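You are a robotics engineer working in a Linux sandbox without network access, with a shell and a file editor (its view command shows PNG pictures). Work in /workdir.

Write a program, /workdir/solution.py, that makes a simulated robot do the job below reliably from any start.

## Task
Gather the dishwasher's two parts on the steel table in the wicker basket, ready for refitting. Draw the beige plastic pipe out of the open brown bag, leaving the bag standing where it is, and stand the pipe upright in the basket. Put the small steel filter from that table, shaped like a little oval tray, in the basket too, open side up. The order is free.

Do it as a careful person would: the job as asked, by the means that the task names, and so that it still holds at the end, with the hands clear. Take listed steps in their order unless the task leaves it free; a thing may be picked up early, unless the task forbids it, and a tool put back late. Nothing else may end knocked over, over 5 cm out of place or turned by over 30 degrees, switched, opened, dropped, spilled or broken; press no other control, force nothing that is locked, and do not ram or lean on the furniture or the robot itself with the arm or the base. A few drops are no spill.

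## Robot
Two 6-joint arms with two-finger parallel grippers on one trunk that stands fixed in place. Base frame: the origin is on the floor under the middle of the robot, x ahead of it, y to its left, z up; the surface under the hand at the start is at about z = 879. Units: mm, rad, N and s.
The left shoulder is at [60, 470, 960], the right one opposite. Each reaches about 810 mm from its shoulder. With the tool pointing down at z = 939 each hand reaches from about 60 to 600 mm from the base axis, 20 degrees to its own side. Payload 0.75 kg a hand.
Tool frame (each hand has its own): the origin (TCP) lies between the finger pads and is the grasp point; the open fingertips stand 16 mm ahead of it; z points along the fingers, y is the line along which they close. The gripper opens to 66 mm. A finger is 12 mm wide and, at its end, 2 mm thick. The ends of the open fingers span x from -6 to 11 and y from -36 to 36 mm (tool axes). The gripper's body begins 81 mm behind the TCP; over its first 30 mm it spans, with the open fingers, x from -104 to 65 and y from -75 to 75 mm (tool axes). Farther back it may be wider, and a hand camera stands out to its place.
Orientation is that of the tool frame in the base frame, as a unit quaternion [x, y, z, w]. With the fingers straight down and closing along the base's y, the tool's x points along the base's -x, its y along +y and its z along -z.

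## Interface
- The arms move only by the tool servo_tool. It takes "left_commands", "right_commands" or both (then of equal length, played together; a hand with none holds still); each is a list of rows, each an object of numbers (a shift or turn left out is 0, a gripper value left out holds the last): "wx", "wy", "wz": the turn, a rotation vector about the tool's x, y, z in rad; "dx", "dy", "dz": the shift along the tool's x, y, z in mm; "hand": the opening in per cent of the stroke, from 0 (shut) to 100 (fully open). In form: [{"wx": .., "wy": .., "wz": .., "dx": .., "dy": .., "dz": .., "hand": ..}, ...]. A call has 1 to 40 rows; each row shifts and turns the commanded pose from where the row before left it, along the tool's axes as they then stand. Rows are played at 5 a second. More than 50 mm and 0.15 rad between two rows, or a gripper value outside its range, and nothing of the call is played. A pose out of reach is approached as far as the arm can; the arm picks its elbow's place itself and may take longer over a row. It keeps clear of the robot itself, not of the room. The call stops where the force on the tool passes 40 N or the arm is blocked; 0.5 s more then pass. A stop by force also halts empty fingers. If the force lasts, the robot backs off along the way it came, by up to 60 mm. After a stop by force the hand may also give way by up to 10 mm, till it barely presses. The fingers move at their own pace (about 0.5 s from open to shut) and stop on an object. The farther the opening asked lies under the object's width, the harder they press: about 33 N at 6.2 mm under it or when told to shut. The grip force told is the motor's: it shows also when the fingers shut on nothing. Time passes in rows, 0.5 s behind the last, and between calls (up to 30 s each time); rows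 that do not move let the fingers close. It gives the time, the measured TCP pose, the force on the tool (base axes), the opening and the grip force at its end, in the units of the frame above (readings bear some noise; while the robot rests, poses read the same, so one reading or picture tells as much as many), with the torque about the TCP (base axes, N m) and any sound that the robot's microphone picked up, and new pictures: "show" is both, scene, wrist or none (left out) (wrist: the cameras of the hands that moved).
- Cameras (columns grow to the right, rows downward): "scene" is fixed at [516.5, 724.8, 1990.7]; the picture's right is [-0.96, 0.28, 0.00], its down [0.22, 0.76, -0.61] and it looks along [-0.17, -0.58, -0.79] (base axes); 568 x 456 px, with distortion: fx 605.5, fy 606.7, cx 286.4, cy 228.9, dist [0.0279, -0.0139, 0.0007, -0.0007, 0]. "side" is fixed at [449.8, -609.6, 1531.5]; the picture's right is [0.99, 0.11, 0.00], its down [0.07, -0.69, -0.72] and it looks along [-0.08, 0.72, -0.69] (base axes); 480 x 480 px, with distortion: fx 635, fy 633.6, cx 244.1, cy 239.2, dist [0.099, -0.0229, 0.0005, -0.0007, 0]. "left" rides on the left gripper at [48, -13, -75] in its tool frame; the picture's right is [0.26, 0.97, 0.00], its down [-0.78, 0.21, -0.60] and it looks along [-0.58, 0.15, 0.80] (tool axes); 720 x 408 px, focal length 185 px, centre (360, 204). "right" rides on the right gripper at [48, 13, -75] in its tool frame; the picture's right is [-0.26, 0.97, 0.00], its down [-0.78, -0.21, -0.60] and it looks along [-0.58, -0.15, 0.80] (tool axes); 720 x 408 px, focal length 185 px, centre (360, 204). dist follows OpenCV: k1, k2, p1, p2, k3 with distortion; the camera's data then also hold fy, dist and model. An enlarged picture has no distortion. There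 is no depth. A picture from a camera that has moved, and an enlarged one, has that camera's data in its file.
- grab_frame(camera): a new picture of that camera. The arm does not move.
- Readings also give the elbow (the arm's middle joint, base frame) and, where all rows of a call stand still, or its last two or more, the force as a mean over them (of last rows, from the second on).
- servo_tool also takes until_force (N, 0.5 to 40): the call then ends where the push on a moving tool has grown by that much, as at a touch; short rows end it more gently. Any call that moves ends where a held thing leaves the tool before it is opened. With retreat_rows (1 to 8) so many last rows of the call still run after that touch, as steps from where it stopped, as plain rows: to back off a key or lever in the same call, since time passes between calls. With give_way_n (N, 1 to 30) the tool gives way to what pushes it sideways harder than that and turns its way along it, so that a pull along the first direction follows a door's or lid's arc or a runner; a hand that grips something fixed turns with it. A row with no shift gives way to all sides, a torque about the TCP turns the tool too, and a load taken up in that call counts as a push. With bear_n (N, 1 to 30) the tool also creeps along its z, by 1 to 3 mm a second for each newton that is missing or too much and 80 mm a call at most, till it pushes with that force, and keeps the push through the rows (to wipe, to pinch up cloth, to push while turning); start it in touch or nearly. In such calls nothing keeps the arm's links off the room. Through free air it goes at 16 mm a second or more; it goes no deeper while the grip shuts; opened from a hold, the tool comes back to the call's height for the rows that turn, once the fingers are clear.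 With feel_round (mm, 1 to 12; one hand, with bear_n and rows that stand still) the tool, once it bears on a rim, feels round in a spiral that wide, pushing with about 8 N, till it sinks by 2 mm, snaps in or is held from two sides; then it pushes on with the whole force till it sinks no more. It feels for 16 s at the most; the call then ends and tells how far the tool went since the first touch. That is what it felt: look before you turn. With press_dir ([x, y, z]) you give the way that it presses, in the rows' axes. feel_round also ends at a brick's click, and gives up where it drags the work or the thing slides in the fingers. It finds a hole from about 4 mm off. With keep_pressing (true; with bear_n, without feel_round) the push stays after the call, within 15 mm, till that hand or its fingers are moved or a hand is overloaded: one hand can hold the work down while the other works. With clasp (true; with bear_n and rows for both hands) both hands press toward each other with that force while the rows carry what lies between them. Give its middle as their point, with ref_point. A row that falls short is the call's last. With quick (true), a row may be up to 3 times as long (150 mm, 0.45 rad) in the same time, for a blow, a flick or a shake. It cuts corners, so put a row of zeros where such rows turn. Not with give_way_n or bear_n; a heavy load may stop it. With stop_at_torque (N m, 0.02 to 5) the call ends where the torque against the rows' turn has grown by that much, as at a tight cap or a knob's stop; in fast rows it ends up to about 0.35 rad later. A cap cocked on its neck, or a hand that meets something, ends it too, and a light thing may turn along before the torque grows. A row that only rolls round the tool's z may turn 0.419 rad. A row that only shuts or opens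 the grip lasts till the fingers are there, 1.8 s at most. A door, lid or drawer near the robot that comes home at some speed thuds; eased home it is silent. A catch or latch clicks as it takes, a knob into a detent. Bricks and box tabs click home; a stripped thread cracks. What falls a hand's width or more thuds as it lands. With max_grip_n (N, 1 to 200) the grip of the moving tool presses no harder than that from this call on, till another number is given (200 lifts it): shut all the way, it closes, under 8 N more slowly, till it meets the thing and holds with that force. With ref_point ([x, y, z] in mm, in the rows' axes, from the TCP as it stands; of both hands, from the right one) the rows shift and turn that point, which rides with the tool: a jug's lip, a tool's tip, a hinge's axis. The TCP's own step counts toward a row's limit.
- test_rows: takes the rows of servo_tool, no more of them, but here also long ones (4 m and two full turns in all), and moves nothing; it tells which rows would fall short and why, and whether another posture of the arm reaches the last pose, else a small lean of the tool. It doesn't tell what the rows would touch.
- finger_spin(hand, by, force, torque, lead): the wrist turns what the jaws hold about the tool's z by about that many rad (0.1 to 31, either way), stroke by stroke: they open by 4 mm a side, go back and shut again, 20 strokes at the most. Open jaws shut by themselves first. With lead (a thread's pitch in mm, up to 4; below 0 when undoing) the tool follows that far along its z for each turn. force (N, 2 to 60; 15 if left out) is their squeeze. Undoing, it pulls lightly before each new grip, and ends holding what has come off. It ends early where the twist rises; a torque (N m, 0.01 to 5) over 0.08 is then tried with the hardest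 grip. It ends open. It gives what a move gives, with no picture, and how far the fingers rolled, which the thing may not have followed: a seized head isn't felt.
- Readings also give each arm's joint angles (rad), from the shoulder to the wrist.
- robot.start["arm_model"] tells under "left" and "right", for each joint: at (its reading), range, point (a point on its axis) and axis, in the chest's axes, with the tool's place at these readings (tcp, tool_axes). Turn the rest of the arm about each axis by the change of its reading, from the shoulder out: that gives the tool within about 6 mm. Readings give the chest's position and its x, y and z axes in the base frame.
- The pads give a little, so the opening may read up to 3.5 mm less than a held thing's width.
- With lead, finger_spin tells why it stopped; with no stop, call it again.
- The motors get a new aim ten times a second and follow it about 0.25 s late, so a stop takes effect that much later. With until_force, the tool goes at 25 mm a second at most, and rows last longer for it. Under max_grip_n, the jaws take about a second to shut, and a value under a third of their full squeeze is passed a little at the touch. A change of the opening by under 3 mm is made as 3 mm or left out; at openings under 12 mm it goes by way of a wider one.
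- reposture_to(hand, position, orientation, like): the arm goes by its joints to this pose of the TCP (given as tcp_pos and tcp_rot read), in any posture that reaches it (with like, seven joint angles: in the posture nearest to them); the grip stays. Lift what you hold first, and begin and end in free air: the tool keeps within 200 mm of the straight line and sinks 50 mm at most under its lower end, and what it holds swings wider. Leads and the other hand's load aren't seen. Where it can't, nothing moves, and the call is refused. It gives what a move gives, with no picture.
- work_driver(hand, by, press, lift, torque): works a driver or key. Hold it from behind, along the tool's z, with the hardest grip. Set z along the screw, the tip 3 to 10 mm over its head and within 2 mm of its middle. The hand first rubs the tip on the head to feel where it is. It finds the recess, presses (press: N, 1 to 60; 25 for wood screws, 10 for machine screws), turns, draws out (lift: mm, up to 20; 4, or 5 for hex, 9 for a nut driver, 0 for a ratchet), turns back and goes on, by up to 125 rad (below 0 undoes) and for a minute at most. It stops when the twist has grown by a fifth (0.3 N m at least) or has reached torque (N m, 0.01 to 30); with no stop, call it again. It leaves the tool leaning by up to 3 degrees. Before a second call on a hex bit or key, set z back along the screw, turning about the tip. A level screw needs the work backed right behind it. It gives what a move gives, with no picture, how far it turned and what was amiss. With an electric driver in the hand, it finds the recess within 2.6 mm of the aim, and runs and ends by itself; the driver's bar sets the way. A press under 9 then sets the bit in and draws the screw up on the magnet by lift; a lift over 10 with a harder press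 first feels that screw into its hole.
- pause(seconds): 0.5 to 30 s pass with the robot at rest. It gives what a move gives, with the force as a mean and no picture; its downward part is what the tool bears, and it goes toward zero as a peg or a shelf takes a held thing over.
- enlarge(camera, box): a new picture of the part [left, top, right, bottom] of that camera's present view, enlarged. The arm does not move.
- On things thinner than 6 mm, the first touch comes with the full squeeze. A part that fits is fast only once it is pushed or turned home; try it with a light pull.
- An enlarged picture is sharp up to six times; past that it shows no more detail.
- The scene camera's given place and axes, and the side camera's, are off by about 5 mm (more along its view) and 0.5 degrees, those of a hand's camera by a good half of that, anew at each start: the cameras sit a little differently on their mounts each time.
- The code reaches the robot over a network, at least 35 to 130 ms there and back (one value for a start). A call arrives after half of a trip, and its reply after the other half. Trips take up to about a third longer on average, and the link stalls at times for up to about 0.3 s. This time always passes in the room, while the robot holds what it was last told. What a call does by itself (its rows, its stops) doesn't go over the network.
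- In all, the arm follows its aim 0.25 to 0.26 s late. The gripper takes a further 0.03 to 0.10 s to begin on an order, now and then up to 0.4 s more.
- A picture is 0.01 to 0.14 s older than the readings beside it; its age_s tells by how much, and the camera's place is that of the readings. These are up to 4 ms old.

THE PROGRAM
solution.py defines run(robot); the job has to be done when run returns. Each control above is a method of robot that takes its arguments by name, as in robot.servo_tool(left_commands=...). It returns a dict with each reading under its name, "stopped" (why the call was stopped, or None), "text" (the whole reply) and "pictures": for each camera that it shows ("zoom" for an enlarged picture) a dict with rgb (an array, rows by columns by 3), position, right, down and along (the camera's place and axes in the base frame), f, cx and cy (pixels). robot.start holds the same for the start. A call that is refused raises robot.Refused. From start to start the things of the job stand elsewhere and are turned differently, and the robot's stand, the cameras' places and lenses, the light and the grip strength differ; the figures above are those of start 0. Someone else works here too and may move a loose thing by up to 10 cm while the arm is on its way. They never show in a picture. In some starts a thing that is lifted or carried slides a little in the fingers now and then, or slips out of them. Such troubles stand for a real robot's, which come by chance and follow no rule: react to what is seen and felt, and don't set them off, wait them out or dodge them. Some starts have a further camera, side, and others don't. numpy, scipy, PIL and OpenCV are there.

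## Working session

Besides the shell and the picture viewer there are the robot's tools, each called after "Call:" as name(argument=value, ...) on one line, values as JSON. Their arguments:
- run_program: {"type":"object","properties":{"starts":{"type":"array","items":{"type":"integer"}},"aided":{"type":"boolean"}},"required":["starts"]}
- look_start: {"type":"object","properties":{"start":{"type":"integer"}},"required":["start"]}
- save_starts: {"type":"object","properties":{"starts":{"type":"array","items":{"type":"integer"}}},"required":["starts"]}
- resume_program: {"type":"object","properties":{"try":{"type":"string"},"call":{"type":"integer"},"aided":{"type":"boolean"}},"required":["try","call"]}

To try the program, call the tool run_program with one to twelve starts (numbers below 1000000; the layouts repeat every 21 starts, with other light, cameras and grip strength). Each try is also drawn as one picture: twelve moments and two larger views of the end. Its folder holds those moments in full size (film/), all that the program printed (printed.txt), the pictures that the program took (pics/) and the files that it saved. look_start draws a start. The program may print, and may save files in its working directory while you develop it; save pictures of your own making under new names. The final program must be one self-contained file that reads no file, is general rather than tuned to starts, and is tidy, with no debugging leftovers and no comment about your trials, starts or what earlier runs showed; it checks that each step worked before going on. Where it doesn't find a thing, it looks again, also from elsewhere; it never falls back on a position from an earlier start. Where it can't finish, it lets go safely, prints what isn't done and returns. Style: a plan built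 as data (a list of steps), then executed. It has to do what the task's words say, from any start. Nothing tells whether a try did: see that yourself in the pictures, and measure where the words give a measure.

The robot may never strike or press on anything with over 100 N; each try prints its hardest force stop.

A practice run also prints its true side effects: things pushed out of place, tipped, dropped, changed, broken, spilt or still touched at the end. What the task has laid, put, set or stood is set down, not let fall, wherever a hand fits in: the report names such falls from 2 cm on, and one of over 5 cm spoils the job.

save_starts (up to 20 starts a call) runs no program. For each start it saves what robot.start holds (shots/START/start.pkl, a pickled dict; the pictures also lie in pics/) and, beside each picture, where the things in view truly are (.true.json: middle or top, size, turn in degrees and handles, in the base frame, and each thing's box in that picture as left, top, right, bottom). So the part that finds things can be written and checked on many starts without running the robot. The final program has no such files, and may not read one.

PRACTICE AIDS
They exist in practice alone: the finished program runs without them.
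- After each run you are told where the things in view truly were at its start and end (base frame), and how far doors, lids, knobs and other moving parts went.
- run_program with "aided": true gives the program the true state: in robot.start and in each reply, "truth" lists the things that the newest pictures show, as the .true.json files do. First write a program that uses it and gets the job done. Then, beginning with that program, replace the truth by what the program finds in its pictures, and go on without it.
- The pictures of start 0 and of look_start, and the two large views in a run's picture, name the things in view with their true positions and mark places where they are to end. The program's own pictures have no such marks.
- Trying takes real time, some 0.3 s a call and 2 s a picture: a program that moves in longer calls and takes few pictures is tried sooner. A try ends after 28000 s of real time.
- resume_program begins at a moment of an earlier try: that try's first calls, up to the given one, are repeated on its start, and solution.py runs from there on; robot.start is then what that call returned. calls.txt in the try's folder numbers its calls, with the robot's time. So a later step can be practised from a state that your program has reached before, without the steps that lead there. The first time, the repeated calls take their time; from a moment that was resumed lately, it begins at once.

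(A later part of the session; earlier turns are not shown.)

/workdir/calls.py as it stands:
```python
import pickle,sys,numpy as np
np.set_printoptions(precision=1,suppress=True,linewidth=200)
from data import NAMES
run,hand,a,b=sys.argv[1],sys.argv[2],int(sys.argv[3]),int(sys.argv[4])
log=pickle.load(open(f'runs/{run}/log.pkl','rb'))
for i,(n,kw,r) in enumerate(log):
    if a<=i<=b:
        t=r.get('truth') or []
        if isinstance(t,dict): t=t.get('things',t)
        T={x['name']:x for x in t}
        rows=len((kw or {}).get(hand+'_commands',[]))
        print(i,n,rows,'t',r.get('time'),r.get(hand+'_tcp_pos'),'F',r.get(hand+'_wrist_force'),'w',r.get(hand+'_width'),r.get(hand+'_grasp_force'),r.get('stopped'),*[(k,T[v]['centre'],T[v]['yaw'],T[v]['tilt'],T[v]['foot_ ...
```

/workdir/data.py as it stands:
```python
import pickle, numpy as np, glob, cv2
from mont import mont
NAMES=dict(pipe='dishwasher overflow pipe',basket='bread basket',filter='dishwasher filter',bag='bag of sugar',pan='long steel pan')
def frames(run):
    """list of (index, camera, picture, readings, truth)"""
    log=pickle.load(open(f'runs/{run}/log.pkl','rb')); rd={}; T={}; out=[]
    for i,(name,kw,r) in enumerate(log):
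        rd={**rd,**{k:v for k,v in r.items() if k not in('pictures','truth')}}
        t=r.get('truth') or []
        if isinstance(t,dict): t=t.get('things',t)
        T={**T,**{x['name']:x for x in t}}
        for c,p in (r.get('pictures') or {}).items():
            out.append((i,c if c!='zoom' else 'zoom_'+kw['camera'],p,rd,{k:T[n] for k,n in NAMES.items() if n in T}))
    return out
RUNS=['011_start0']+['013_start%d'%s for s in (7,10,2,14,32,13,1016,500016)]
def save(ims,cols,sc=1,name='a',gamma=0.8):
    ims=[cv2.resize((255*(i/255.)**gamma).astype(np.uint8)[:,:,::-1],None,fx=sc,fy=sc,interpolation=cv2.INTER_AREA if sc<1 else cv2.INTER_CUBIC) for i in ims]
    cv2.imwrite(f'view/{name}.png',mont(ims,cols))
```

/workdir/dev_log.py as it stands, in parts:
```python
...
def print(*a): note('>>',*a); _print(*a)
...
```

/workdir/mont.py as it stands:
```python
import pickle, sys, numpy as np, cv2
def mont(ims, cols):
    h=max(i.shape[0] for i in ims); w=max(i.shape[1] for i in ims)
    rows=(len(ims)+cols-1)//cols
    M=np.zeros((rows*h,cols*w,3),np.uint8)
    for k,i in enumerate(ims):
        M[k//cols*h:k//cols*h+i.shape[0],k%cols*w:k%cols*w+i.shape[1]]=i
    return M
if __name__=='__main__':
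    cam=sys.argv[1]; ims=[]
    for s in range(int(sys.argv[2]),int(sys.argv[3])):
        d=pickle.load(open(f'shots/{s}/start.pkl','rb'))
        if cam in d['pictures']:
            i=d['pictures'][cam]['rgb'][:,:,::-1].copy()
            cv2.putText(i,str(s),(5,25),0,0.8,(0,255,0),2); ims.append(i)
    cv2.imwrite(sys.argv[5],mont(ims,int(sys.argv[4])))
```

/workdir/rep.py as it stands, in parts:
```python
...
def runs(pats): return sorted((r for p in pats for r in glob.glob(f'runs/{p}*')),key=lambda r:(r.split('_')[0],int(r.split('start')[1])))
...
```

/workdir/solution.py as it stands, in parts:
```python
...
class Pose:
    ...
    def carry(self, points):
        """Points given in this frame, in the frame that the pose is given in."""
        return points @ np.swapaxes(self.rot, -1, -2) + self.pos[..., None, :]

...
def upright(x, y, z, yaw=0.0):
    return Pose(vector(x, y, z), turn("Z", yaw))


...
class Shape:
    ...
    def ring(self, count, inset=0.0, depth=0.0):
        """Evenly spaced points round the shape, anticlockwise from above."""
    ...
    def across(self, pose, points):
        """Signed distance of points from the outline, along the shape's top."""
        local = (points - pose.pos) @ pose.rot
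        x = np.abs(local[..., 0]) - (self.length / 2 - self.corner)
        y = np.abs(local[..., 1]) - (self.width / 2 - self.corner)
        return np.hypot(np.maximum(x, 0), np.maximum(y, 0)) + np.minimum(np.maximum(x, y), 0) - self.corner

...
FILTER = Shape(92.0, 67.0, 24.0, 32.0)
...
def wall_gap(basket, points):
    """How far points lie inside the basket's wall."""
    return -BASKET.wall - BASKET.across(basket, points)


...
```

```bash
cd /workdir && python3 rep.py 016; for s in 12 15 19; do grep -n -A6 "== draw the pipe" runs/016_start$s/notes.txt | cut -c1-200 | grep -v "^--" | sed "s/('basket.*//"; done
```

```text
016_start11 t133 l w3.0 rel filter h+0 tilt5 w2.4; r w36.9 rel pipe h+0 tilt1 w36.9; moved {'pan': 1} tilt {'pipe': 2, 'filter': 12} stops 0 minmatch bas 0.65 fil 0.78 pip 0.56 bag 0.74 pan 0.35
016_start12 t214 l w3.1 rel filter h+0 tilt6 w2.5; r w35.9 rel pipe h-1 tilt1 w10.7; r w36.1 rel pipe h-1 tilt0 w0.0; r w35.9 rel pipe h+0 tilt1 w35.7; moved {} tilt {'pipe': 2, 'filter': 10} stops 2 minmatch bas 0.70 fil 0.80 pip 0.61 bag 0.52 pan 0.82
       >> draw the pipe out: the load slipped out of the right hand
       >> draw the pipe out: the load slipped out of the right hand
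016_start13 t136 l w3.0 rel filter h+0 tilt0 w3.2; r w36.5 rel pipe h+0 tilt2 w36.5; moved {} tilt {'pipe': 2, 'filter': 9} stops 6 minmatch bas 0.64 fil 0.76 pip 0.54 bag 0.48 pan 0.84
016_start14 t119 l w2.6 rel filter h-1 tilt12 w2.4; r w37.2 rel pipe h+0 tilt1 w37.2; moved {} tilt {'filter': 20} stops 0 minmatch bas 0.66 fil 0.79 pip 0.70 bag 0.73 pan 0.29
016_start15 t166 l w3.4 rel filter h+0 tilt6 w2.5; r w38.2 rel pipe h-1 tilt1 w4.2; r w37.9 rel pipe h+0 tilt2 w35.8; moved {} tilt {'pipe': 2, 'filter': 14} stops 1 minmatch bas 0.72 fil 0.63 pip 0.59 bag 0.36 pan 0.74
       >> draw the pipe out: the load slipped out of the right hand
016_start16 t131 l w3.5 rel filter h-1 tilt8 w2.3; r w37.1 rel pipe h+0 tilt1 w37.1; moved {} tilt {'pipe': 5, 'filter': 15} stops 2 minmatch bas 0.66 fil 0.75 pip 0.59 bag 0.42 pan 0.76
016_start17 t128 l w3.2 rel filter h+0 tilt0 w3.2; r w38.6 rel pipe h+4 tilt1 w38.6; moved {} tilt {'pipe': 2, 'filter': 11} stops 3 minmatch bas 0.75 fil 0.72 pip 0.57 bag 0.47 pan 0.78
016_start18 t155 l w3.3 rel filter h+0 tilt0 w3.0; r w38.7 rel pipe h+0 tilt2 w37.2; moved {} tilt {'pipe': 2, 'filter': 11} stops 0 minmatch bas 0.54 fil 0.00 pip 0.54 bag 0.40 pan 0.79
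       >> reach for the filter: the filter is not where it was
016_start19 t162 l w3.3 rel filter h+0 tilt0 w2.9; r w36.5 rel pipe h-1 tilt0 w0.7; r w36.3 rel pipe h+0 tilt1 w36.3; moved {} tilt {'pipe': 3, 'filter': 9} stops 1 minmatch bas 0.72 fil 0.68 pip 0.62 bag 0.42 pan 0.83
       >> draw the pipe out: the load slipped out of the right hand
016_start20 t129 l w3.4 rel filter h+0 tilt4 w3.0; r w37.9 rel pipe h+0 tilt1 w37.9; moved {} tilt {'pipe': 2, 'filter': 13} stops 3 minmatch bas 0.58 fil 0.72 pip 0.49 bag 0.47 pan 0.79
49:== draw the pipe out #51 t94.1
50-     track pipe #[52] match 0.82 share 1.00 trust 0.82 [ 479.  -43. 1051.] yaw 7 tilt 0.0 moved [-0.3  0.1  0.3]
51-   STOP 54 servo_tool stopped in row 8 (right hand): the held thing left the tool; the commanded pose is now the measured 
52->> draw the pipe out: the load slipped out of the right hand
53-   end right [ 480.  -43. 1104.] w 10.7 skew [-1.3 -0.2 -2.3] load None
54-   truth ('pipe', [482.0, -49.0, 968.0], 180.0, 1, 882.0) 
55-== withdraw #55 t102.3
71:== draw the pipe out #70 t132.5
72-     track pipe #[71] match 0.78 share 1.00 trust 0.78 [ 480.  -42. 1050.] yaw 2 tilt 0.0 moved [ 0.1  0.2 -0.3]
73-   STOP 73 servo_tool stopped in row 6 (right hand): the held thing left the tool; the commanded pose is now the measured 
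74->> draw the pipe out: the load slipped out of the right hand
75-   end right [ 479.  -42. 1089.] w 0.0 skew [-1.1 -0.2 -2.2] load None
76-   truth ('pipe', [484.0, -52.0, 968.0], 178.0, 0, 882.0) 
77-== withdraw #74 t140.9
93:== draw the pipe out #89 t170.6
94-     track pipe #[90] match 0.78 share 1.00 trust 0.78 [ 481.  -45. 1050.] yaw 6 tilt 0.0 moved [-0.1  0.2 -0.3]
95-   end right [ 481.  -46. 1188.] w 35.7 skew [-1.1 -0.2 -2.3] load (array([ 0.8, -0.2, -9.9]), 'tilt 0.4')
96-   truth ('pipe', [478.0, -52.0, 1113.0], 179.0, 2, 1026.0) 
97-== carry the pipe over the basket #93 t180.5
98-     near pipe #[93] match 0.99 share 0.47 trust 0.67 [ 480.  -47. 1198.] yaw 71 tilt 1.6 moved [ 0.5 -1.1  0.4]
99-     track basket #[93] match 0.70 share 0.19 trust 0.31 [534. 115. 946.] yaw 167 tilt 0.0 moved [2.7 0.2 0.1]
49:== draw the pipe out #45 t84.6
50-     track pipe #[46] match 0.89 share 0.96 trust 0.87 [ 566. -118. 1052.] yaw 6 tilt 0.0 moved [-0.3 -0.3  0. ]
51-   STOP 48 servo_tool stopped in row 7 (right hand): the held thing left the tool; the commanded pose is now the measured 
52->> draw the pipe out: the load slipped out of the right hand
53-   end right [ 566. -117. 1089.] w 4.2 skew [ 0.2 -0.4 -1.2] load None
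54-   truth ('pipe', [575.0, -125.0, 968.0], -180.0, 1, 882.0) 
55-== withdraw #49 t92.3
71:== draw the pipe out #64 t122.8
72-     track pipe #[65] match 0.90 share 1.00 trust 0.90 [ 571. -123. 1052.] yaw -1 tilt 0.0 moved [ 0.6 -0.3 -0.8]
73-   end right [ 571. -122. 1196.] w 37.9 skew [ 0.3 -0.9 -0.7] load (array([-0.6,  0.6, -8.6]), 'tilt 0.8')
74-   truth ('pipe', [573.0, -124.0, 1120.0], -179.0, 1, 1034.0) 
75-== carry the pipe over the basket #68 t132.7
76-     near pipe #[68] match 0.88 share 0.49 trust 0.62 [ 570. -124. 1206.] yaw 32 tilt 1.8 moved [-1.4 -1.4  1.2]
77-     track basket #[68] match 0.72 share 0.16 trust 0.28 [547.  57. 946.] yaw 6 tilt 0.0 moved [ 0.2 -2.  -0.5]
49:== draw the pipe out #46 t83.5
50-     track pipe #[47] match 0.95 share 1.00 trust 0.95 [ 522. -114. 1049.] yaw 6 tilt 0.0 moved [ 0.7 -0.5 -0.6]
51-   STOP 49 servo_tool stopped in row 7 (right hand): the held thing left the tool; the commanded pose is now the measured 
52->> draw the pipe out: the load slipped out of the right hand
53-   end right [ 521. -113. 1088.] w 0.7 skew [ 1.7 -1.  -0.5] load None
54-   truth ('pipe', [524.0, -116.0, 968.0], 179.0, 0, 882.0) 
55-== withdraw #50 t91.6
71:== draw the pipe out #65 t119.8
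72-     track pipe #[66] match 0.96 share 0.96 trust 0.94 [ 525. -113. 1049.] yaw -4 tilt 0.0 moved [ 0.4 -0.1  0.1]
73-   end right [ 524. -112. 1187.] w 36.3 skew [ 1.6 -1.  -0.8] load (array([ -0.8,   0.2, -10.4]), 'tilt 0.5')
74-   truth ('pipe', [523.0, -114.0, 1115.0], 179.0, 1, 1029.0) 
75-== carry the pipe over the basket #69 t129.4
76-     near pipe #[69] match 1.01 share 0.44 trust 0.67 [ 526. -111. 1198.] yaw -45 tilt 0.6 moved [0.7 1.5 0.6]
77-     track basket #[69] match 0.94 share 0.21 trust 0.43 [509.  47. 940.] yaw 15 tilt 0.0 moved [ 0.3 -3.2 -0.5]
```

```bash
cd /workdir && cat > slide.py <<'EOF'
import pickle,sys,numpy as np
from scipy.spatial.transform import Rotation as R
from data import NAMES
from rep import runs
np.set_printoptions(precision=0,suppress=True,linewidth=200)
for run in runs(sys.argv[1:]):
    log=pickle.load(open(run+'/log.pkl','rb')); held=dict(left=False,right=False); S={'left':[],'right':[]}
    for i,(n,kw,r) in enumerate(log):
        t=r.get('truth') or []
        if isinstance(t,dict): t=t.get('things',t)
        T={x['name']:x for x in t}
        for hand,thing in (('left','filter'),('right','pipe')):
            rows=(kw or {}).get(hand+'_commands')
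            if rows and 'hand' in rows[0]: held[hand]=rows[0]['hand']==0
            if rows and held[hand] and NAMES[thing] in T:
                x=T[NAMES[thing]]; rel=R.from_quat(r[hand+'_tcp_rot']).inv().apply(np.subtract(x['centre'],r[hand+'_tcp_pos']))
                S[hand].append((i,rel,x['tilt']))
    for hand in S:
        s=S[hand]
        print(run[5:],hand[0],*['%d:%s/%d'%(b[0],','.join('%d'%round(v) for v in b[1]-s[0][1]),b[2]) for b in s[1:]])
EOF
python3 slide.py 014 015 016 | grep -v start9 | cut -c1-220
```

```text
014_start0 l 18:0,1,2/6 19:1,2,2/9 20:1,2,3/8 22:1,2,3/9 23:1,2,3/9 25:1,2,2/9 26:1,2,2/9 27:1,2,1/6
014_start0 r 47:-3,-2,-2/1 49:-3,-2,-3/4 50:-2,0,-3/3 52:-1,1,-3/1 53:0,2,-2/1 54:0,2,-1/1
015_start1 l 31:1,-1,5/7 32:-1,-1,6/12 34:-1,-1,6/10 35:-1,-1,7/7 36:-1,-1,6/8 38:-1,0,6/7 39:-1,-1,4/4
015_start1 r 59:1,-1,0/1 61:3,-3,0/1 62:1,-2,0/1 64:2,-3,-1/1 65:0,-1,0/2 66:1,-2,-1/1
015_start2 l 19:1,-1,1/11 20:2,-3,2/10 22:2,-3,1/10 23:2,-4,2/12 25:2,-3,3/14 26:2,-3,2/13
015_start2 r 47:-3,-1,-1/1 48:-4,0,-1/1 50:-3,1,-2/2 51:-3,1,-1/2 52:-3,1,-2/1 53:-2,1,-1/1 55:-2,1,0/1 56:-1,2,0/1 57:0,1,-1/1
015_start3 l 31:0,-2,5/11 32:0,-2,2/16 33:0,-2,2/15 35:1,-2,2/15 36:1,-2,2/12 37:0,-2,2/13 39:0,-2,2/10 40:0,-2,2/10 41:1,-2,2/10 42:0,-2,2/6
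015_start3 r 62:1,5,1/0 64:0,5,3/1 65:0,2,3/1 66:-1,2,2/1 68:-1,3,3/1 69:-2,2,3/2 70:-2,1,2/1 71:-3,0,1/2
015_start4 l 29:2,2,3/7 30:12,5,7/8 32:12,5,7/8 33:12,5,7/8 35:12,5,7/8 36:13,4,7/8 37:11,4,4/2
015_start4 r 64:3,-1,1/1 66:5,-2,1/1 67:4,-2,0/1 69:4,-1,0/1 70:4,-2,-1/1 71:3,-2,0/1
015_start5 l 18:0,-2,3/7 19:0,-2,2/12 20:0,-2,2/12 22:0,-2,2/13 23:0,-3,3/9 24:0,-2,2/10 25:0,-2,3/10 27:0,-2,3/9 28:0,-1,0/5
015_start5 r 48:0,-1,1/1 50:4,-2,-1/1 51:4,-1,-1/1 52:4,-2,0/2 53:4,-1,-1/2 54:5,-2,0/2 56:4,-2,-1/1 57:4,-1,-1/1 58:3,-2,0/2 59:4,-2,0/1 60:4,-2,-1/1
015_start6 l 20:2,-2,4/7 21:1,-1,2/16 23:0,0,2/17 24:5,-1,7/18 25:5,0,7/18 26:5,0,7/18 28:6,0,7/16 29:2,1,2/6 30:5,0,4/7
015_start6 r 52:-1,-1,-3/2 54:-1,-3,-3/1 55:-4,-3,1/2 56:-4,-2,1/2 57:-4,-2,1/2 59:-4,-2,1/1 60:-5,-2,2/1 61:-5,-2,1/1
015_start7 l 18:1,2,1/4 19:2,0,1/18 21:2,0,1/18 22:2,0,1/18 23:2,0,1/19 24:3,0,1/15 26:2,-1,1/13 27:2,-1,1/14 28:2,0,1/13 29:1,0,-2/5 30:1,0,-1/6
015_start7 r 51:1,-1,0/0 52:1,-1,0/1 54:1,-1,1/1 55:0,-1,0/1 56:0,-1,0/1 57:-1,-1,0/1 59:0,-1,0/1 60:-1,-1,0/0 61:-1,0,0/1 62:-1,-1,0/1
015_start8 l 18:1,0,3/6 19:0,0,1/13 20:0,0,2/13 21:1,0,2/13 23:0,0,2/13 24:1,0,2/11 25:0,-1,2/11 27:0,-1,2/10 28:1,-1,2/9 29:0,-1,2/10 30:0,-1,0/5 31:0,-1,1/6
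015_start8 r 52:0,-3,0/1 54:1,-3,-2/1 55:1,-2,-2/2 57:0,-2,-1/1 58:0,-1,-1/1 59:0,-1,-2/1
015_start10 l 18:1,2,4/8 19:1,2,5/14 21:1,2,5/14 22:2,2,5/12 23:1,2,5/11 24:0,2,5/11 26:1,1,5/12 27:1,2,4/12 28:1,2,5/13 29:0,2,4/7
015_start10 r 49:4,0,2/1 51:9,-1,4/1 52:8,-1,3/1 53:8,-2,3/1 55:8,-2,3/1 56:4,-3,1/2 57:5,-3,2/2 58:4,-3,1/2
016_start11 l 20:1,-1,3/6 21:2,-3,-3/10 22:2,-3,-3/11 24:2,-2,-4/12 25:2,-3,-3/9 26:2,-2,-3/9 28:2,-3,-3/8 29:2,-3,-4/7 30:1,-3,-5/5
016_start11 r 52:3,1,1/1 54:6,-2,1/1 55:5,-4,1/1 57:5,-4,1/2 58:4,-5,1/1 59:5,-5,1/2 60:4,-5,1/2 61:3,-5,-1/1
016_start12 l 18:0,1,3/7 19:2,-4,4/7 20:3,-4,4/7 21:2,-4,4/7 23:3,-4,4/10 24:3,-3,4/9 25:3,-4,4/10 26:2,-4,4/9 27:2,-4,4/8 28:3,-4,4/8 29:2,-4,4/8 31:2,-4,4/8 32:2,-3,2/4 33:2,-4,2/6
016_start12 r 54:-60,0,20/1 72:0,0,0/0 73:-46,4,16/0 91:-1,0,-1/0 92:-5,-1,-4/2 94:-10,0,-6/2 95:-8,1,-5/1 97:-7,1,-4/1 98:-6,3,-4/1 99:-5,2,-4/1 100:-6,3,-4/1
016_start13 l 18:0,1,4/7 19:-1,0,2/4 21:-1,-1,3/2 22:-1,0,2/4 24:0,0,2/7 25:0,0,2/8 26:0,-1,2/9 27:0,0,2/8 28:0,-1,-2/1 29:0,-1,-2/0
016_start13 r 53:2,-4,1/1 55:5,-5,0/2 56:5,-4,-1/2 58:5,-5,0/2 59:5,-5,-1/1 60:4,-4,-1/2 61:3,-3,-1/2 62:3,-4,-1/2 63:4,-3,-2/2
016_start14 l 18:0,1,1/7 19:-1,-1,1/19 21:0,-1,1/20 22:0,0,0/16 24:0,-1,2/14 25:-1,-1,0/12
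016_start14 r 45:-1,-2,-1/1 47:-2,-2,-1/1 48:-1,-1,-1/1 50:-1,-1,-1/1 51:-1,0,-1/1 52:-1,1,-2/1
016_start15 l 18:1,1,3/8 19:5,1,9/12 21:5,1,9/14 22:5,1,9/13 23:5,1,9/10 24:5,1,9/10 26:5,1,8/8 27:4,1,6/5 28:5,1,6/6
016_start15 r 48:-47,3,20/1 66:-2,1,3/1 67:-4,-1,2/1 69:-6,1,2/2 70:-5,2,3/2 72:-5,1,2/1 73:-5,2,2/2 74:-5,3,0/2
016_start16 l 18:-1,-3,4/9 19:-1,-6,-4/15 21:-1,-6,-4/15 22:-1,-6,-5/15 23:-1,-7,-3/11 25:-1,-6,-3/11 26:-1,-7,-3/11 27:-1,-7,-3/11 28:-1,-6,-3/9 29:-1,-6,-7/3 30:-1,-7,-4/8
016_start16 r 51:1,2,-1/0 53:-1,-1,3/5 54:-1,-2,3/5 56:0,-3,2/1 57:-2,-3,3/1 58:-2,-3,1/1
016_start17 l 18:2,1,2/7 19:5,-1,5/10 21:5,-1,5/11 22:5,-1,6/8 23:5,-1,6/8 25:4,-1,6/7 26:4,0,3/0
016_start17 r 48:-1,-3,0/0 50:0,-3,-3/1 51:0,-1,-2/1 53:1,-1,-3/1 54:1,-1,-3/2 55:1,0,-3/1 56:1,1,-3/1
016_start18 l 32:5,2,13/10 33:16,5,19/10 35:16,5,20/10 36:16,5,19/11 38:16,5,20/11 39:16,5,19/11 40:14,6,16/0 41:14,6,16/0
016_start18 r 61:-3,6,-1/2 63:-6,9,-2/1 64:-4,7,-1/1 65:-4,6,-2/1 67:-5,7,-1/2 68:-4,4,-3/2 69:-5,3,-3/2
016_start19 l 18:5,1,10/8 19:3,1,12/9 20:4,1,11/9 21:6,0,16/9 23:5,0,16/9 24:6,0,15/8 25:6,1,16/8 27:5,0,16/8 28:4,2,12/0 29:4,2,12/0
016_start19 r 49:-46,-2,21/0 67:-1,0,-1/1 68:-1,1,0/1 70:-2,3,0/3 71:-2,3,0/2 73:-2,2,-1/1 74:-1,3,-1/1 75:-1,3,-1/1
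016_start20 l 18:1,-2,5/7 19:-3,0,4/13 21:-4,0,4/13 22:-4,0,4/10 24:-3,0,3/8 25:-3,0,4/9 26:-4,0,4/9 27:-3,1,3/9 28:-4,0,-1/4
016_start20 r 52:0,4,0/1 54:-2,4,3/1 55:-2,2,3/2 57:-2,1,3/2 58:-2,1,4/1 59:-2,1,3/1 60:-2,0,3/1 61:-2,-1,2/1
```

```bash
cd /workdir && python3 calls.py 016_start18 left 28 43 filter | cut -c1-190; python3 calls.py 016_start19 left 14 31 filter| cut -c1-190; python3 marks.py 016_start18 29 34 37 raw; cp view/a.png view/b.png; grep -A8 "== pinch" runs/016_start18/notes.txt | cut -c1-160
```

```text
28 servo_tool 6 t 54.2 [421.4, 250.8, 935.0] F [9.5, -6.6, 2.2] w 33.0 0.1 None ('filter', [400.0, 277.0, 895.0], 46.0, 0, [879.0, 911.0])
29 grab_frame 0 t None None F None w None None None ('filter', [400.0, 277.0, 895.0], 46.0, 0, [879.0, 911.0])
30 servo_tool 8 t 56.8 [420.3, 251.5, 902.1] F [4.9, -3.6, 0.9] w 33.0 0.0 None ('filter', [400.0, 277.0, 895.0], 46.0, 0, [879.0, 911.0])
31 servo_tool 4 t 59.2 [420.4, 251.7, 902.4] F [-2.4, 2.2, -0.7] w 3.3 19.6 None ('filter', [401.0, 274.0, 895.0], 48.0, 1, [879.0, 912.0])
32 servo_tool 13 t 62.4 [420.1, 250.5, 1026.6] F [7.3, -6.7, 3.4] w 2.4 17.8 None ('filter', [400.0, 273.0, 1005.0], 46.0, 10, [979.0, 1031.0])
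33 servo_tool 22 t 67.8 [483.4, 47.3, 1035.3] F [-11.6, 10.8, -7.9] w 2.4 17.9 None ('filter', [507.0, 72.0, 1005.0], -54.0, 10, [980.0, 1031.0])
34 grab_frame 0 t None None F None w None None None ('filter', [507.0, 72.0, 1005.0], -54.0, 10, [980.0, 1031.0])
35 servo_tool 5 t 70.0 [479.4, 46.1, 1027.2] F [6.1, -5.4, 2.9] w 2.4 17.7 None ('filter', [503.0, 71.0, 997.0], -54.0, 10, [971.0, 1023.0])
36 servo_tool 8 t 72.2 [478.4, 45.0, 986.6] F [-12.3, 12.6, -9.7] w 2.4 17.8 None ('filter', [502.0, 70.0, 957.0], -54.0, 11, [931.0, 983.0])
37 grab_frame 0 t None None F None w None None None ('filter', [502.0, 70.0, 957.0], -54.0, 11, [931.0, 983.0])
38 servo_tool 8 t 74.9 [480.3, 43.2, 944.2] F [9.2, -8.4, -0.2] w 2.4 17.5 None ('filter', [504.0, 68.0, 914.0], -54.0, 11, [888.0, 941.0])
39 servo_tool 5 t 76.6 [480.3, 43.9, 946.8] F [-0.9, 1.5, -4.2] w 2.4 17.7 None ('filter', [504.0, 69.0, 917.0], -54.0, 11, [891.0, 943.0])
40 servo_tool 9 t 79.1 [480.5, 42.4, 925.3] F [-5.0, 3.6, 1.2] w 3.0 19.1 None ('filter', [506.0, 67.0, 899.0], -53.0, 0, [883.0, 915.0])
41 servo_tool 5 t 80.7 [481.5, 41.8, 925.0] F [0.5, -1.1, 5.5] w 3.0 19.1 None ('filter', [507.0, 66.0, 899.0], -53.0, 0, [883.0, 915.0])
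42 servo_tool 4 t 82.4 [481.4, 41.9, 924.6] F [-0.1, -1.3, 3.0] w 20.1 0.1 None ('filter', [507.0, 66.0, 899.0], -53.0, 0, [883.0, 915.0])
43 servo_tool 12 t 85.4 [480.3, 43.2, 982.9] F [14.9, -15.9, 6.5] w 20.1 0.0 None ('filter', [507.0, 66.0, 899.0], -53.0, 0, [883.0, 915.0])
14 servo_tool 6 t 25.7 [377.9, 251.7, 940.5] F [-1.2, 1.2, -2.0] w 33.0 0.2 None ('filter', [408.0, 258.0, 895.0], -76.0, 0, [879.0, 911.0])
15 grab_frame 0 t None None F None w None None None ('filter', [408.0, 258.0, 895.0], -76.0, 0, [879.0, 911.0])
16 servo_tool 8 t 28.1 [378.2, 252.8, 909.0] F [0.1, -0.4, -1.5] w 33.0 0.1 None ('filter', [408.0, 258.0, 895.0], -76.0, 0, [879.0, 911.0])
17 servo_tool 4 t 30.5 [379.0, 252.9, 909.8] F [0.0, 0.1, -0.3] w 3.3 18.3 None ('filter', [408.0, 258.0, 896.0], -74.0, 1, [879.0, 912.0])
18 servo_tool 13 t 33.6 [380.4, 253.6, 1035.7] F [6.9, -3.8, 3.1] w 2.4 15.9 None ('filter', [410.0, 260.0, 1011.0], -75.0, 8, [990.0, 1033.0])
19 servo_tool 15 t 37.7 [524.6, 38.1, 1023.7] F [-3.0, 4.7, -8.6] w 2.4 15.9 None ('filter', [549.0, 56.0, 998.0], -41.0, 9, [975.0, 1022.0])
20 servo_tool 5 t 39.4 [523.3, 37.5, 1029.2] F [-4.6, 2.7, -8.2] w 2.4 15.9 None ('filter', [547.0, 56.0, 1004.0], -41.0, 9, [980.0, 1028.0])
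21 servo_tool 5 t 40.9 [523.3, 38.9, 1039.9] F [8.7, -7.8, 2.5] w 2.4 16.1 None ('filter', [547.0, 57.0, 1009.0], -41.0, 9, [986.0, 1032.0])
22 grab_frame 0 t None None F None w None None None ('filter', [548.0, 57.0, 1009.0], -41.0, 9, [986.0, 1032.0])
23 servo_tool 5 t 43.0 [529.2, 35.7, 1021.8] F [10.4, -8.7, 1.7] w 2.4 16.7 None ('filter', [553.0, 54.0, 991.0], -39.0, 9, [968.0, 1014.0])
24 servo_tool 8 t 45.2 [529.3, 37.0, 996.1] F [4.0, -1.0, 4.9] w 2.4 16.0 None ('filter', [551.0, 57.0, 966.0], -39.0, 8, [945.0, 986.0])
25 servo_tool 5 t 46.7 [528.4, 35.3, 985.8] F [-14.7, 13.9, -7.5] w 2.4 16.0 None ('filter', [550.0, 56.0, 955.0], -39.0, 8, [934.0, 976.0])
26 grab_frame 0 t None None F None w None None None ('filter', [550.0, 56.0, 955.0], -39.0, 8, [934.0, 976.0])
27 servo_tool 8 t 49.2 [532.4, 35.8, 948.2] F [-16.6, 14.7, -6.2] w 2.4 15.6 None ('filter', [554.0, 56.0, 918.0], -39.0, 8, [896.0, 939.0])
28 servo_tool 9 t 51.5 [534.2, 34.2, 925.1] F [-11.4, 9.0, 1.0] w 3.1 17.7 None ('filter', [557.0, 56.0, 899.0], -39.0, 0, [883.0, 915.0])
29 servo_tool 5 t 53.1 [534.1, 34.3, 924.9] F [11.5, -11.6, 9.0] w 2.9 17.0 None ('filter', [557.0, 56.0, 899.0], -39.0, 0, [883.0, 915.0])
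30 servo_tool 4 t 55.1 [533.6, 34.1, 925.6] F [9.4, -7.9, 4.1] w 19.8 0.1 None ('filter', [557.0, 56.0, 899.0], -39.0, 0, [883.0, 915.0])
31 servo_tool 12 t 58.1 [532.5, 34.9, 982.7] F [13.4, -13.7, 6.0] w 19.8 0.1 None ('filter', [557.0, 56.0, 899.0], -39.0, 0, [883.0, 915.0])
== pinch the filter and lift it #30 t54.2
   end left [ 420.  250. 1026.] w 2.4 skew [ 3.9  1.1 -4.1] load (array([  0.7, -32. ,  -4.2]), 'tilt 0.6')
   truth ('pipe', [441.0, -100.0, 968.0], 180.0, 0, 882.0) ('basket', [476.0, 64.0, 911.0], -176.0, 0, 879.0) ('filter', [400.0, 273.0, 1005.0], 46.0, 10, 979.0
== carry the filter over the basket #33 t62.4
     track basket #[34] match 0.87 share 0.31 trust 0.49 [466.  60. 942.] yaw 4 tilt 0.0 moved [-5.  -1.6 -3.4]
     track basket #[37] match 0.87 share 0.28 trust 0.46 [468.  59. 944.] yaw 4 tilt 0.0 moved [ 1.6 -1.2  1.5]
   end left [479.  45. 986.] w 2.4 skew [ 3.9  1.1 -4.1] load (array([  0.7, -32. ,  -4.2]), 'tilt 6.1')
   truth ('pipe', [441.0, -100.0, 968.0], 180.0, 0, 882.0) ('basket', [476.0, 64.0, 911.0], -176.0, 0, 879.0) ('filter', [502.0, 70.0, 957.0], -54.0, 11, 931.0)
== set the filter down #38 t72.2
```

View /workdir/view/b.png

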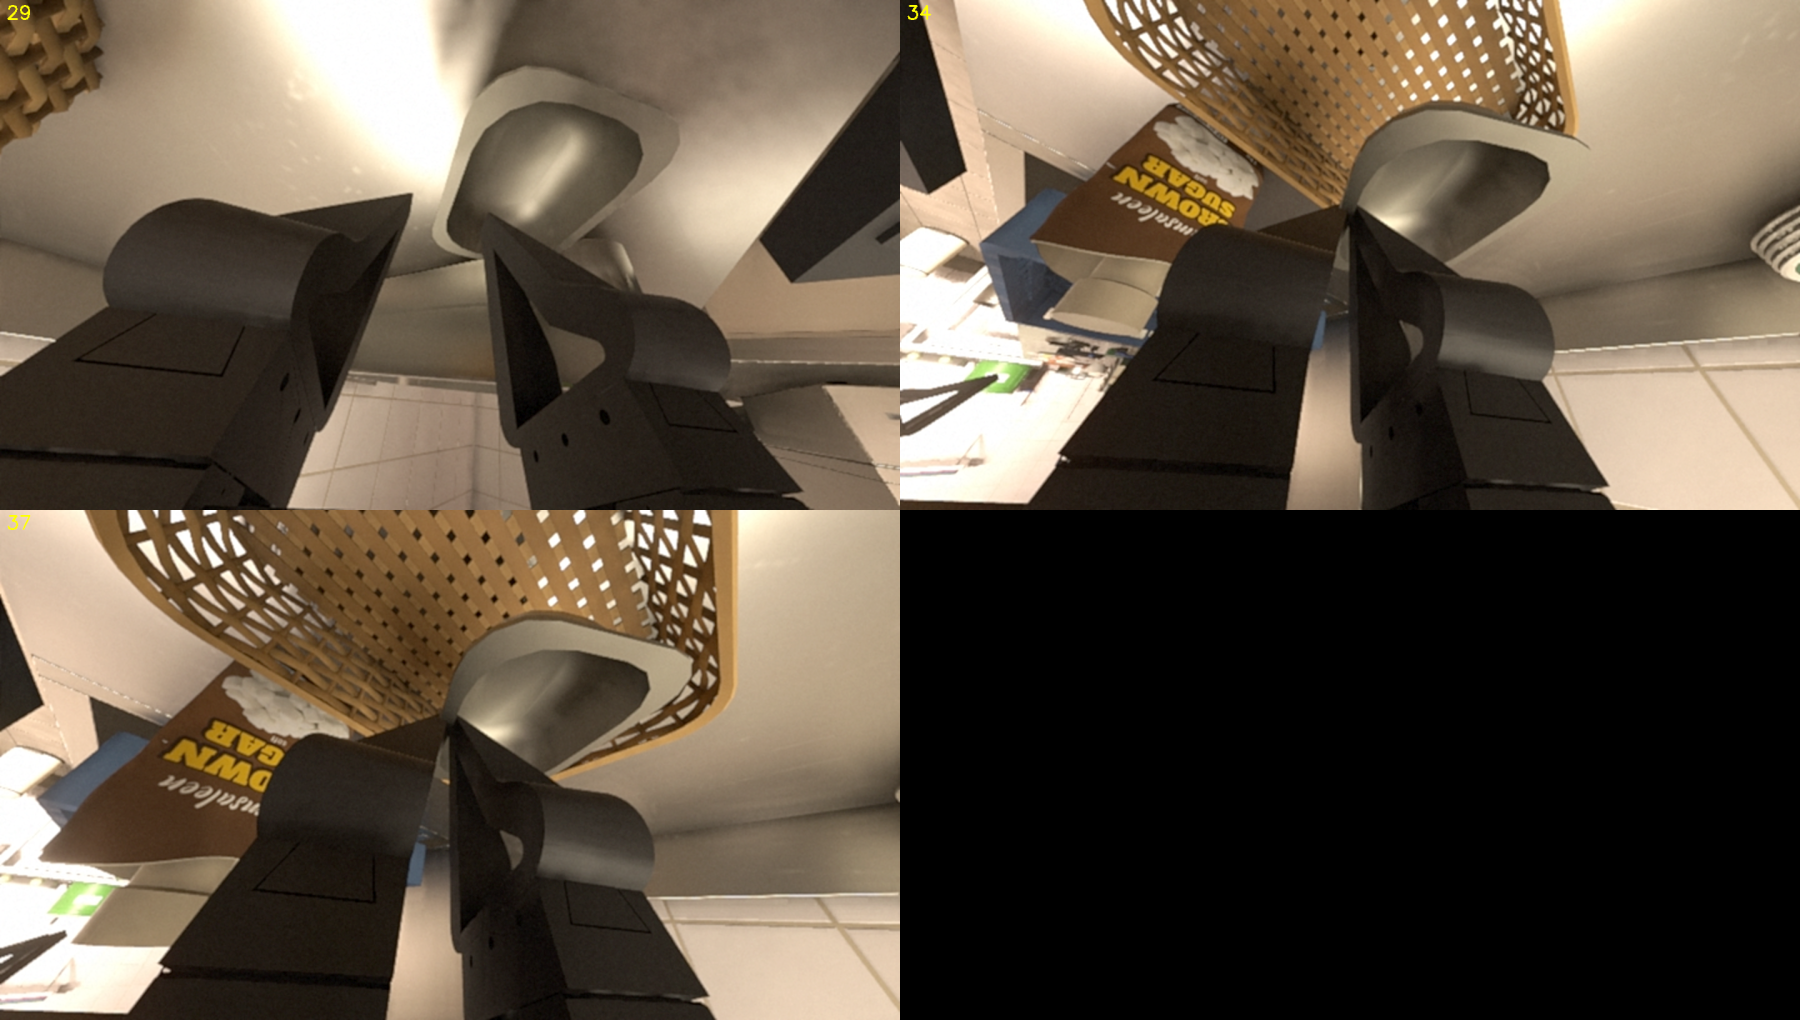

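```bash
cd /workdir && cat > slide.py <<'EOF'
import pickle,sys,numpy as np
from data import NAMES
from rep import runs
for run in runs(sys.argv[1:]):
    log=pickle.load(open(run+'/log.pkl','rb')); held=dict(left=False,right=False); S={'left':[],'right':[]}
    for i,(n,kw,r) in enumerate(log):
        t=r.get('truth') or []
        if isinstance(t,dict): t=t.get('things',t)
        T={x['name']:x for x in t}
        for hand,thing in (('left','filter'),('right','pipe')):
            rows=(kw or {}).get(hand+'_commands')
            if rows and 'hand' in rows[0]:
                held[hand]=rows[0]['hand']==0
                if held[hand]: S[hand].append('|'); z0=None
            if rows and held[hand] and NAMES[thing] in T:
                x=T[NAMES[thing]]; dz=r[hand+'_tcp_pos'][2]-x['centre'][2]
                if z0 is None: z0=dz
                else: S[hand].append('%d'%round(dz-z0))
    print('%-14s'%run[5:],'L %-48s'%' '.join(S['left']),'R',' '.join(S['right']))
EOF
python3 slide.py 014 015 016 | cut -c1-170
```

```text
014_start0     L | 2 3 4 4 4 3 3 2                                R | 2 2 1 0 -1 -1
015_start1     L | 5 0 0 3 2 5 3                                  R | -1 -3 -2 -2 -1 -1
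015_start2     L | 2 1 0 0 0 0                                    R | 3 4 3 3 3 2 2 1 0
015_start3     L | 5 -2 -1 -1 0 -1 0 0 1 0                        R | -1 1 1 2 2 3 2 3
015_start4     L | 3 13 13 12 12 13 10                            R | -2 -4 -3 -4 -4 -3
015_start5     L | 3 2 2 2 3 3 3 3 0                              R | 0 -5 -4 -4 -4 -5 -4 -4 -3 -4 -4
015_start6     L | 4 2 2 10 10 10 10 4 7                          R | 1 0 4 5 4 4 5 5
015_start7     L | 1 4 4 4 4 4 4 4 4 1 2                          R | -1 -1 -1 0 0 1 0 0 1 1
015_start8     L | 3 2 2 2 2 3 2 2 3 3 1 1                        R | 0 -2 -2 0 -1 -1
015_start9     L | 3 -1 0 2 3 2 1                                 R | 3 2 3 -11 -14 -14 -14 -14 -12 -13 -13 -13 -13 -13 -14 -14 -25 -13 -13 -13 -13 -12 -12 -13 -13 -13 -1
015_start10    L | 4 2 2 3 3 3 2 2 2 2                            R | -4 -10 -9 -8 -8 -4 -5 -4
016_start11    L | 3 0 0 0 -1 -1 -2 -2 -4                         R | -2 -5 -5 -5 -4 -4 -4 -3
016_start12    L | 3 2 3 3 3 4 3 3 4 4 4 4 2 3                    R | 63 | 49 | 3 7 5 5 4 3 4
016_start13    L | 4 -3 -1 0 2 2 2 2 -1 -2                        R | -2 -5 -5 -5 -5 -4 -4 -4 -4
016_start14    L | 1 2 2 1 2 1                                    R | 1 1 1 1 1 1
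016_start15    L | 3 9 10 10 10 10 10 8 8                         R | 50 | 1 3 2 2 2 1
016_start16    L | 4 -6 -7 -7 -5 -4 -3 -4 -4 -7 -5                R | -1 1 1 1 3 2
016_start17    L | 2 5 5 6 7 6 4                                  R | 0 -2 -1 -2 -2 -2 -2
016_start18    L | 14 23 23 22 23 22 19 19                        R | 3 6 4 4 5 3 4
016_start19    L | 11 12 11 17 17 16 17 16 12 12                  R | 50 | 1 2 1 1 0 0
016_start20    L | 5 3 2 2 3 3 3 3 -2                             R | 0 3 3 3 3 3 2 2
```

```bash
cd /workdir && cat > gaps.py <<'EOF'
import pickle,sys,numpy as np,importlib.util
from data import NAMES
from rep import runs
spec=importlib.util.spec_from_file_location('S','solution.py'); S=importlib.util.module_from_spec(spec); sys.modules['S']=S; spec.loader.exec_module(S)
np.set_printoptions(precision=0,suppress=True,linewidth=200)
for run in runs(sys.argv[1:]):
    log=pickle.load(open(run+'/log.pkl','rb')); marks=pickle.load(open(run+'/marks.pkl','rb')); T={}
    for n,kw,r in log:
        t=r.get('truth') or []
        if isinstance(t,dict): t=t.get('things',t)
        T.update({x['name']:x for x in t})
    P={k:S.upright(*T[v]['centre'],np.radians(T[v]['yaw'])) for k,v in NAMES.items() if v in T}
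    b,f,p=P['basket'],P['filter'],P['pipe']
    B=[(m[0],m[2]) for m in marks if m[1]=='basket']; k=max(i for i,m in enumerate(B) if log[m[0][0]][0]=='enlarge')
    print('%-12s'%run[5:],'filter-wall %3.0f pipe-wall %3.0f pipe-filter %3.0f'%(S.wall_gap(b,f.carry(S.FILTER.ring(32))).min(),S.wall_gap(b,p.pos)-20,S.FILTER.across(f,p.pos)-20),'basket err',*[m[1]-b.pos-[0,0,33] for m in B[k:k+5]])
EOF
python3 gaps.py 014 015 016; python3 calls.py 015_start5 right 54 63 pipe | cut -c1-170;  grep -A12 "== carry the pipe" runs/015_start5/notes.txt | cut -c1-150
```

```text
014_start0   filter-wall  23 pipe-wall  28 pipe-filter  41 basket err [11. 11.  0.] [-2.  7.  6.] [-4.  8.  4.] [-7.  8.  4.] [-8.  9.  1.]
015_start1   filter-wall  33 pipe-wall   9 pipe-filter  33 basket err [  1. -11.   0.] [ 4. -4. -4.] [-2. -4.  1.] [ 4. -2.  1.] [5. 5. 2.]
015_start2   filter-wall  25 pipe-wall  20 pipe-filter  27 basket err [ 2. -3.  0.] [-7.  5. -8.] [-6.  4. -9.] [-9.  4. -8.] [-7.  1. -4.]
015_start3   filter-wall  19 pipe-wall  19 pipe-filter  31 basket err [ 8. -5.  0.] [  4. -12.  -6.] [ 5. -9. -7.] [  8. -11.  -7.] [ 10. -13.  -5.]
015_start4   filter-wall  23 pipe-wall  20 pipe-filter  35 basket err [  5. -16.   0.] [ 2. -1.  6.] [-0. -3.  5.] [ 3. -3.  5.] [ 3. -0.  1.]
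015_start5   filter-wall  21 pipe-wall  27 pipe-filter  44 basket err [ 3. -1.  0.] [-3. -6. -0.] [ 3. -1.  0.] [ 5. -1. -1.] [  6.   0. -11.]
015_start6   filter-wall  28 pipe-wall  23 pipe-filter  31 basket err [ -3. -11.   0.] [-4.  1.  4.] [-4.  1.  4.] [-4. -0.  1.] [-4. -2.  3.]
015_start7   filter-wall  23 pipe-wall  17 pipe-filter  27 basket err [7. 1. 0.] [ 3.  7. -1.] [ 3.  5. -3.] [ 2.  7. -2.] [ 2.  7. -3.]
015_start8   filter-wall  21 pipe-wall  18 pipe-filter  33 basket err [10. -1.  0.] [-2. -2.  2.] [ 0. -3.  3.] [ 2. -2.  2.] [ 3.  2. -2.]
015_start9   filter-wall   1 pipe-wall  29 pipe-filter  45 basket err [-13.  -7.   0.] [-14. -10.  -0.] [-15.  -9.   0.] [-23. -14.  -3.]
015_start10  filter-wall  27 pipe-wall   4 pipe-filter  27 basket err [-13.   1.   0.] [ 9. -7.  2.] [ 8. -7.  3.] [11. -9.  2.] [11. -5.  4.]
016_start11  filter-wall  24 pipe-wall  37 pipe-filter  31 basket err [-4.  3.  0.] [ 5. -3. -3.] [ 3. -3. -4.] [ 1. -4. -6.] [ 7. -4. -2.]
016_start12  filter-wall  19 pipe-wall  29 pipe-filter  35 basket err [-5.  6.  0.] [-8.  5.  2.] [-5.  5.  2.] [-5.  6.  1.] [-7.  7. -1.]
016_start13  filter-wall  22 pipe-wall  32 pipe-filter  30 basket err [28. -1.  0.] [3. 1. 3.] [ 3. -1.  2.] [-2. -0.  1.] [6. 4. 0.]
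016_start14  filter-wall  24 pipe-wall  24 pipe-filter  29 basket err [ 0. -4.  0.] [-0.  2. -9.] [ 2.  3. -8.] [-1.  7. -9.] [-2.  2.  1.]
016_start15  filter-wall  22 pipe-wall  25 pipe-filter  29 basket err [10. -2.  0.] [-4. -2.  3.] [-4. -4.  2.] [-4. -1.  3.] [-4.  1. -3.]
016_start16  filter-wall  23 pipe-wall  27 pipe-filter  42 basket err [ 2. -2.  0.] [  5. -12.  -0.] [  4. -11.  -2.] [ 8. -9. -4.] [10. -9.  0.]
016_start17  filter-wall  20 pipe-wall  22 pipe-filter  33 basket err [2. 4. 0.] [-10.   6.  11.] [-9.  6. 11.] [-8.  6. 12.] [-9.  6.  6.]
016_start18  filter-wall  25 pipe-wall  27 pipe-filter  36 basket err [-3.  6.  0.] [-11.   1.  -4.] [-9.  4. -3.] [-9. -1. -4.] [-10.   0.  -4.]
016_start19  filter-wall  14 pipe-wall  33 pipe-filter  43 basket err [ 2. -4.  0.] [-0.  4. -3.] [ 0.  1. -4.] [-1.  4. -4.] [-0.  5. -5.]
016_start20  filter-wall  24 pipe-wall  26 pipe-filter  37 basket err [ 4. -7.  0.] [ 1. -7. -4.] [ 3. -6. -4.] [ 4. -9. -5.] [  5. -10.  -3.]
54 servo_tool 5 t 106.9 [515.0, 80.1, 1114.8] F [-5.8, -11.7, -9.5] w 35.8 12.5 None ('pipe', [510.0, 75.0, 1051.0], -131.0, 2, [964.0, 1137.0])
55 grab_frame 0 t None None F None w None None None ('pipe', [510.0, 75.0, 1051.0], -131.0, 2, [964.0, 1138.0])
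56 servo_tool 5 t 109.4 [516.1, 80.5, 1124.1] F [9.4, 17.7, 5.2] w 35.8 12.0 None ('pipe', [512.0, 76.0, 1060.0], -131.0, 1, [973.0, 1146.0])
57 servo_tool 11 t 112.3 [517.2, 81.2, 1059.3] F [7.9, 16.2, -0.4] w 35.8 12.6 None ('pipe', [513.0, 76.0, 995.0], -131.0, 1, [908.0, 1081.0])
58 servo_tool 5 t 114.1 [517.3, 79.0, 1057.1] F [6.0, 7.0, -2.0] w 35.8 12.5 None ('pipe', [513.0, 74.0, 992.0], -131.0, 2, [906.0, 1079.0])
59 servo_tool 5 t 115.7 [517.7, 78.6, 1060.4] F [-5.2, -11.7, -4.2] w 35.8 12.4 None ('pipe', [514.0, 74.0, 996.0], -131.0, 1, [909.0, 1082.0])
60 servo_tool 10 t 118.6 [517.6, 80.8, 1042.4] F [-4.1, -7.6, -2.8] w 35.8 12.2 None ('pipe', [513.0, 76.0, 978.0], -131.0, 1, [891.0, 1064.0])
61 servo_tool 4 t 120.2 [517.8, 80.6, 1044.1] F [-4.1, -8.6, -3.3] w 44.8 0.1 None ('pipe', [513.0, 75.0, 969.0], -131.0, 1, [883.0, 1056.0])
62 servo_tool 4 t 121.9 [517.7, 80.6, 1044.4] F [-1.6, -3.0, -2.2] w 65.8 0.0 None ('pipe', [512.0, 74.0, 969.0], -131.0, 0, [883.0, 1055.0])
63 servo_tool 11 t 124.7 [463.6, 49.7, 1080.5] F [-0.7, -1.3, -2.5] w 65.8 0.0 None ('pipe', [512.0, 74.0, 969.0], -131.0, 0, [883.0, 1055.0])
== carry the pipe over the basket #49 t94.8
     near pipe #[49] match 1.04 share 0.51 trust 0.74 [ 462. -154. 1201.] yaw -44 tilt 0.6 moved [-1.1 -2.   1. ]
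     track basket #[49] match 0.00 share 0.00 trust 0.00 [566. 112. 944.] yaw 15 tilt 0.0 moved [0. 0. 0.]
     near pipe #[55] match 0.98 share 0.51 trust 0.70 [ 517.   78. 1126.] yaw 80 tilt 1.3 moved [-1.   0.3 -0.2]
     track basket #[55] match 0.92 share 0.19 trust 0.40 [568. 112. 943.] yaw 14 tilt 0.0 moved [ 2.2  0.4 -0.9]
   end right [ 517.   81. 1123.] w 35.8 skew [ 2.1  1.4 -0.2] load (array([  0. ,   2.6, -10.5]), 'tilt 0.1')
   truth ('pipe', [512.0, 76.0, 1060.0], -131.0, 1, 973.0) ('basket', [563.0, 113.0, 911.0], -166.0, 0, 879.0) ('filter', [605.0, 120.0, 899.0], -40.0
== stand the pipe #57 t109.4
     track basket #[64] match 0.76 share 0.84 trust 0.69 [569. 113. 933.] yaw 14 tilt 0.0 moved [ 0.7  1.  -9.8]
     near pipe #[64] match 0.82 share 1.00 trust 0.82 [ 517.   76. 1045.] yaw -17 tilt 0.0 moved [-2.5 -2.9 -7.3]
     track pipe #[64] match 0.65 share 1.00 trust 0.65 [ 517.   76. 1045.] yaw -17 tilt 0.5 moved [ 0.3  0.1 -0.6]
   end right [ 374. -565. 1094.] w 65.8 skew [ 1.9  1.6 -0.7] load None
   truth ('pipe', [512.0, 74.0, 969.0], -131.0, 0, 883.0) ('basket', [563.0, 113.0, 911.0], -166.0, 0, 879.0) ('filter', [605.0, 120.0, 899.0], -40.0,
```

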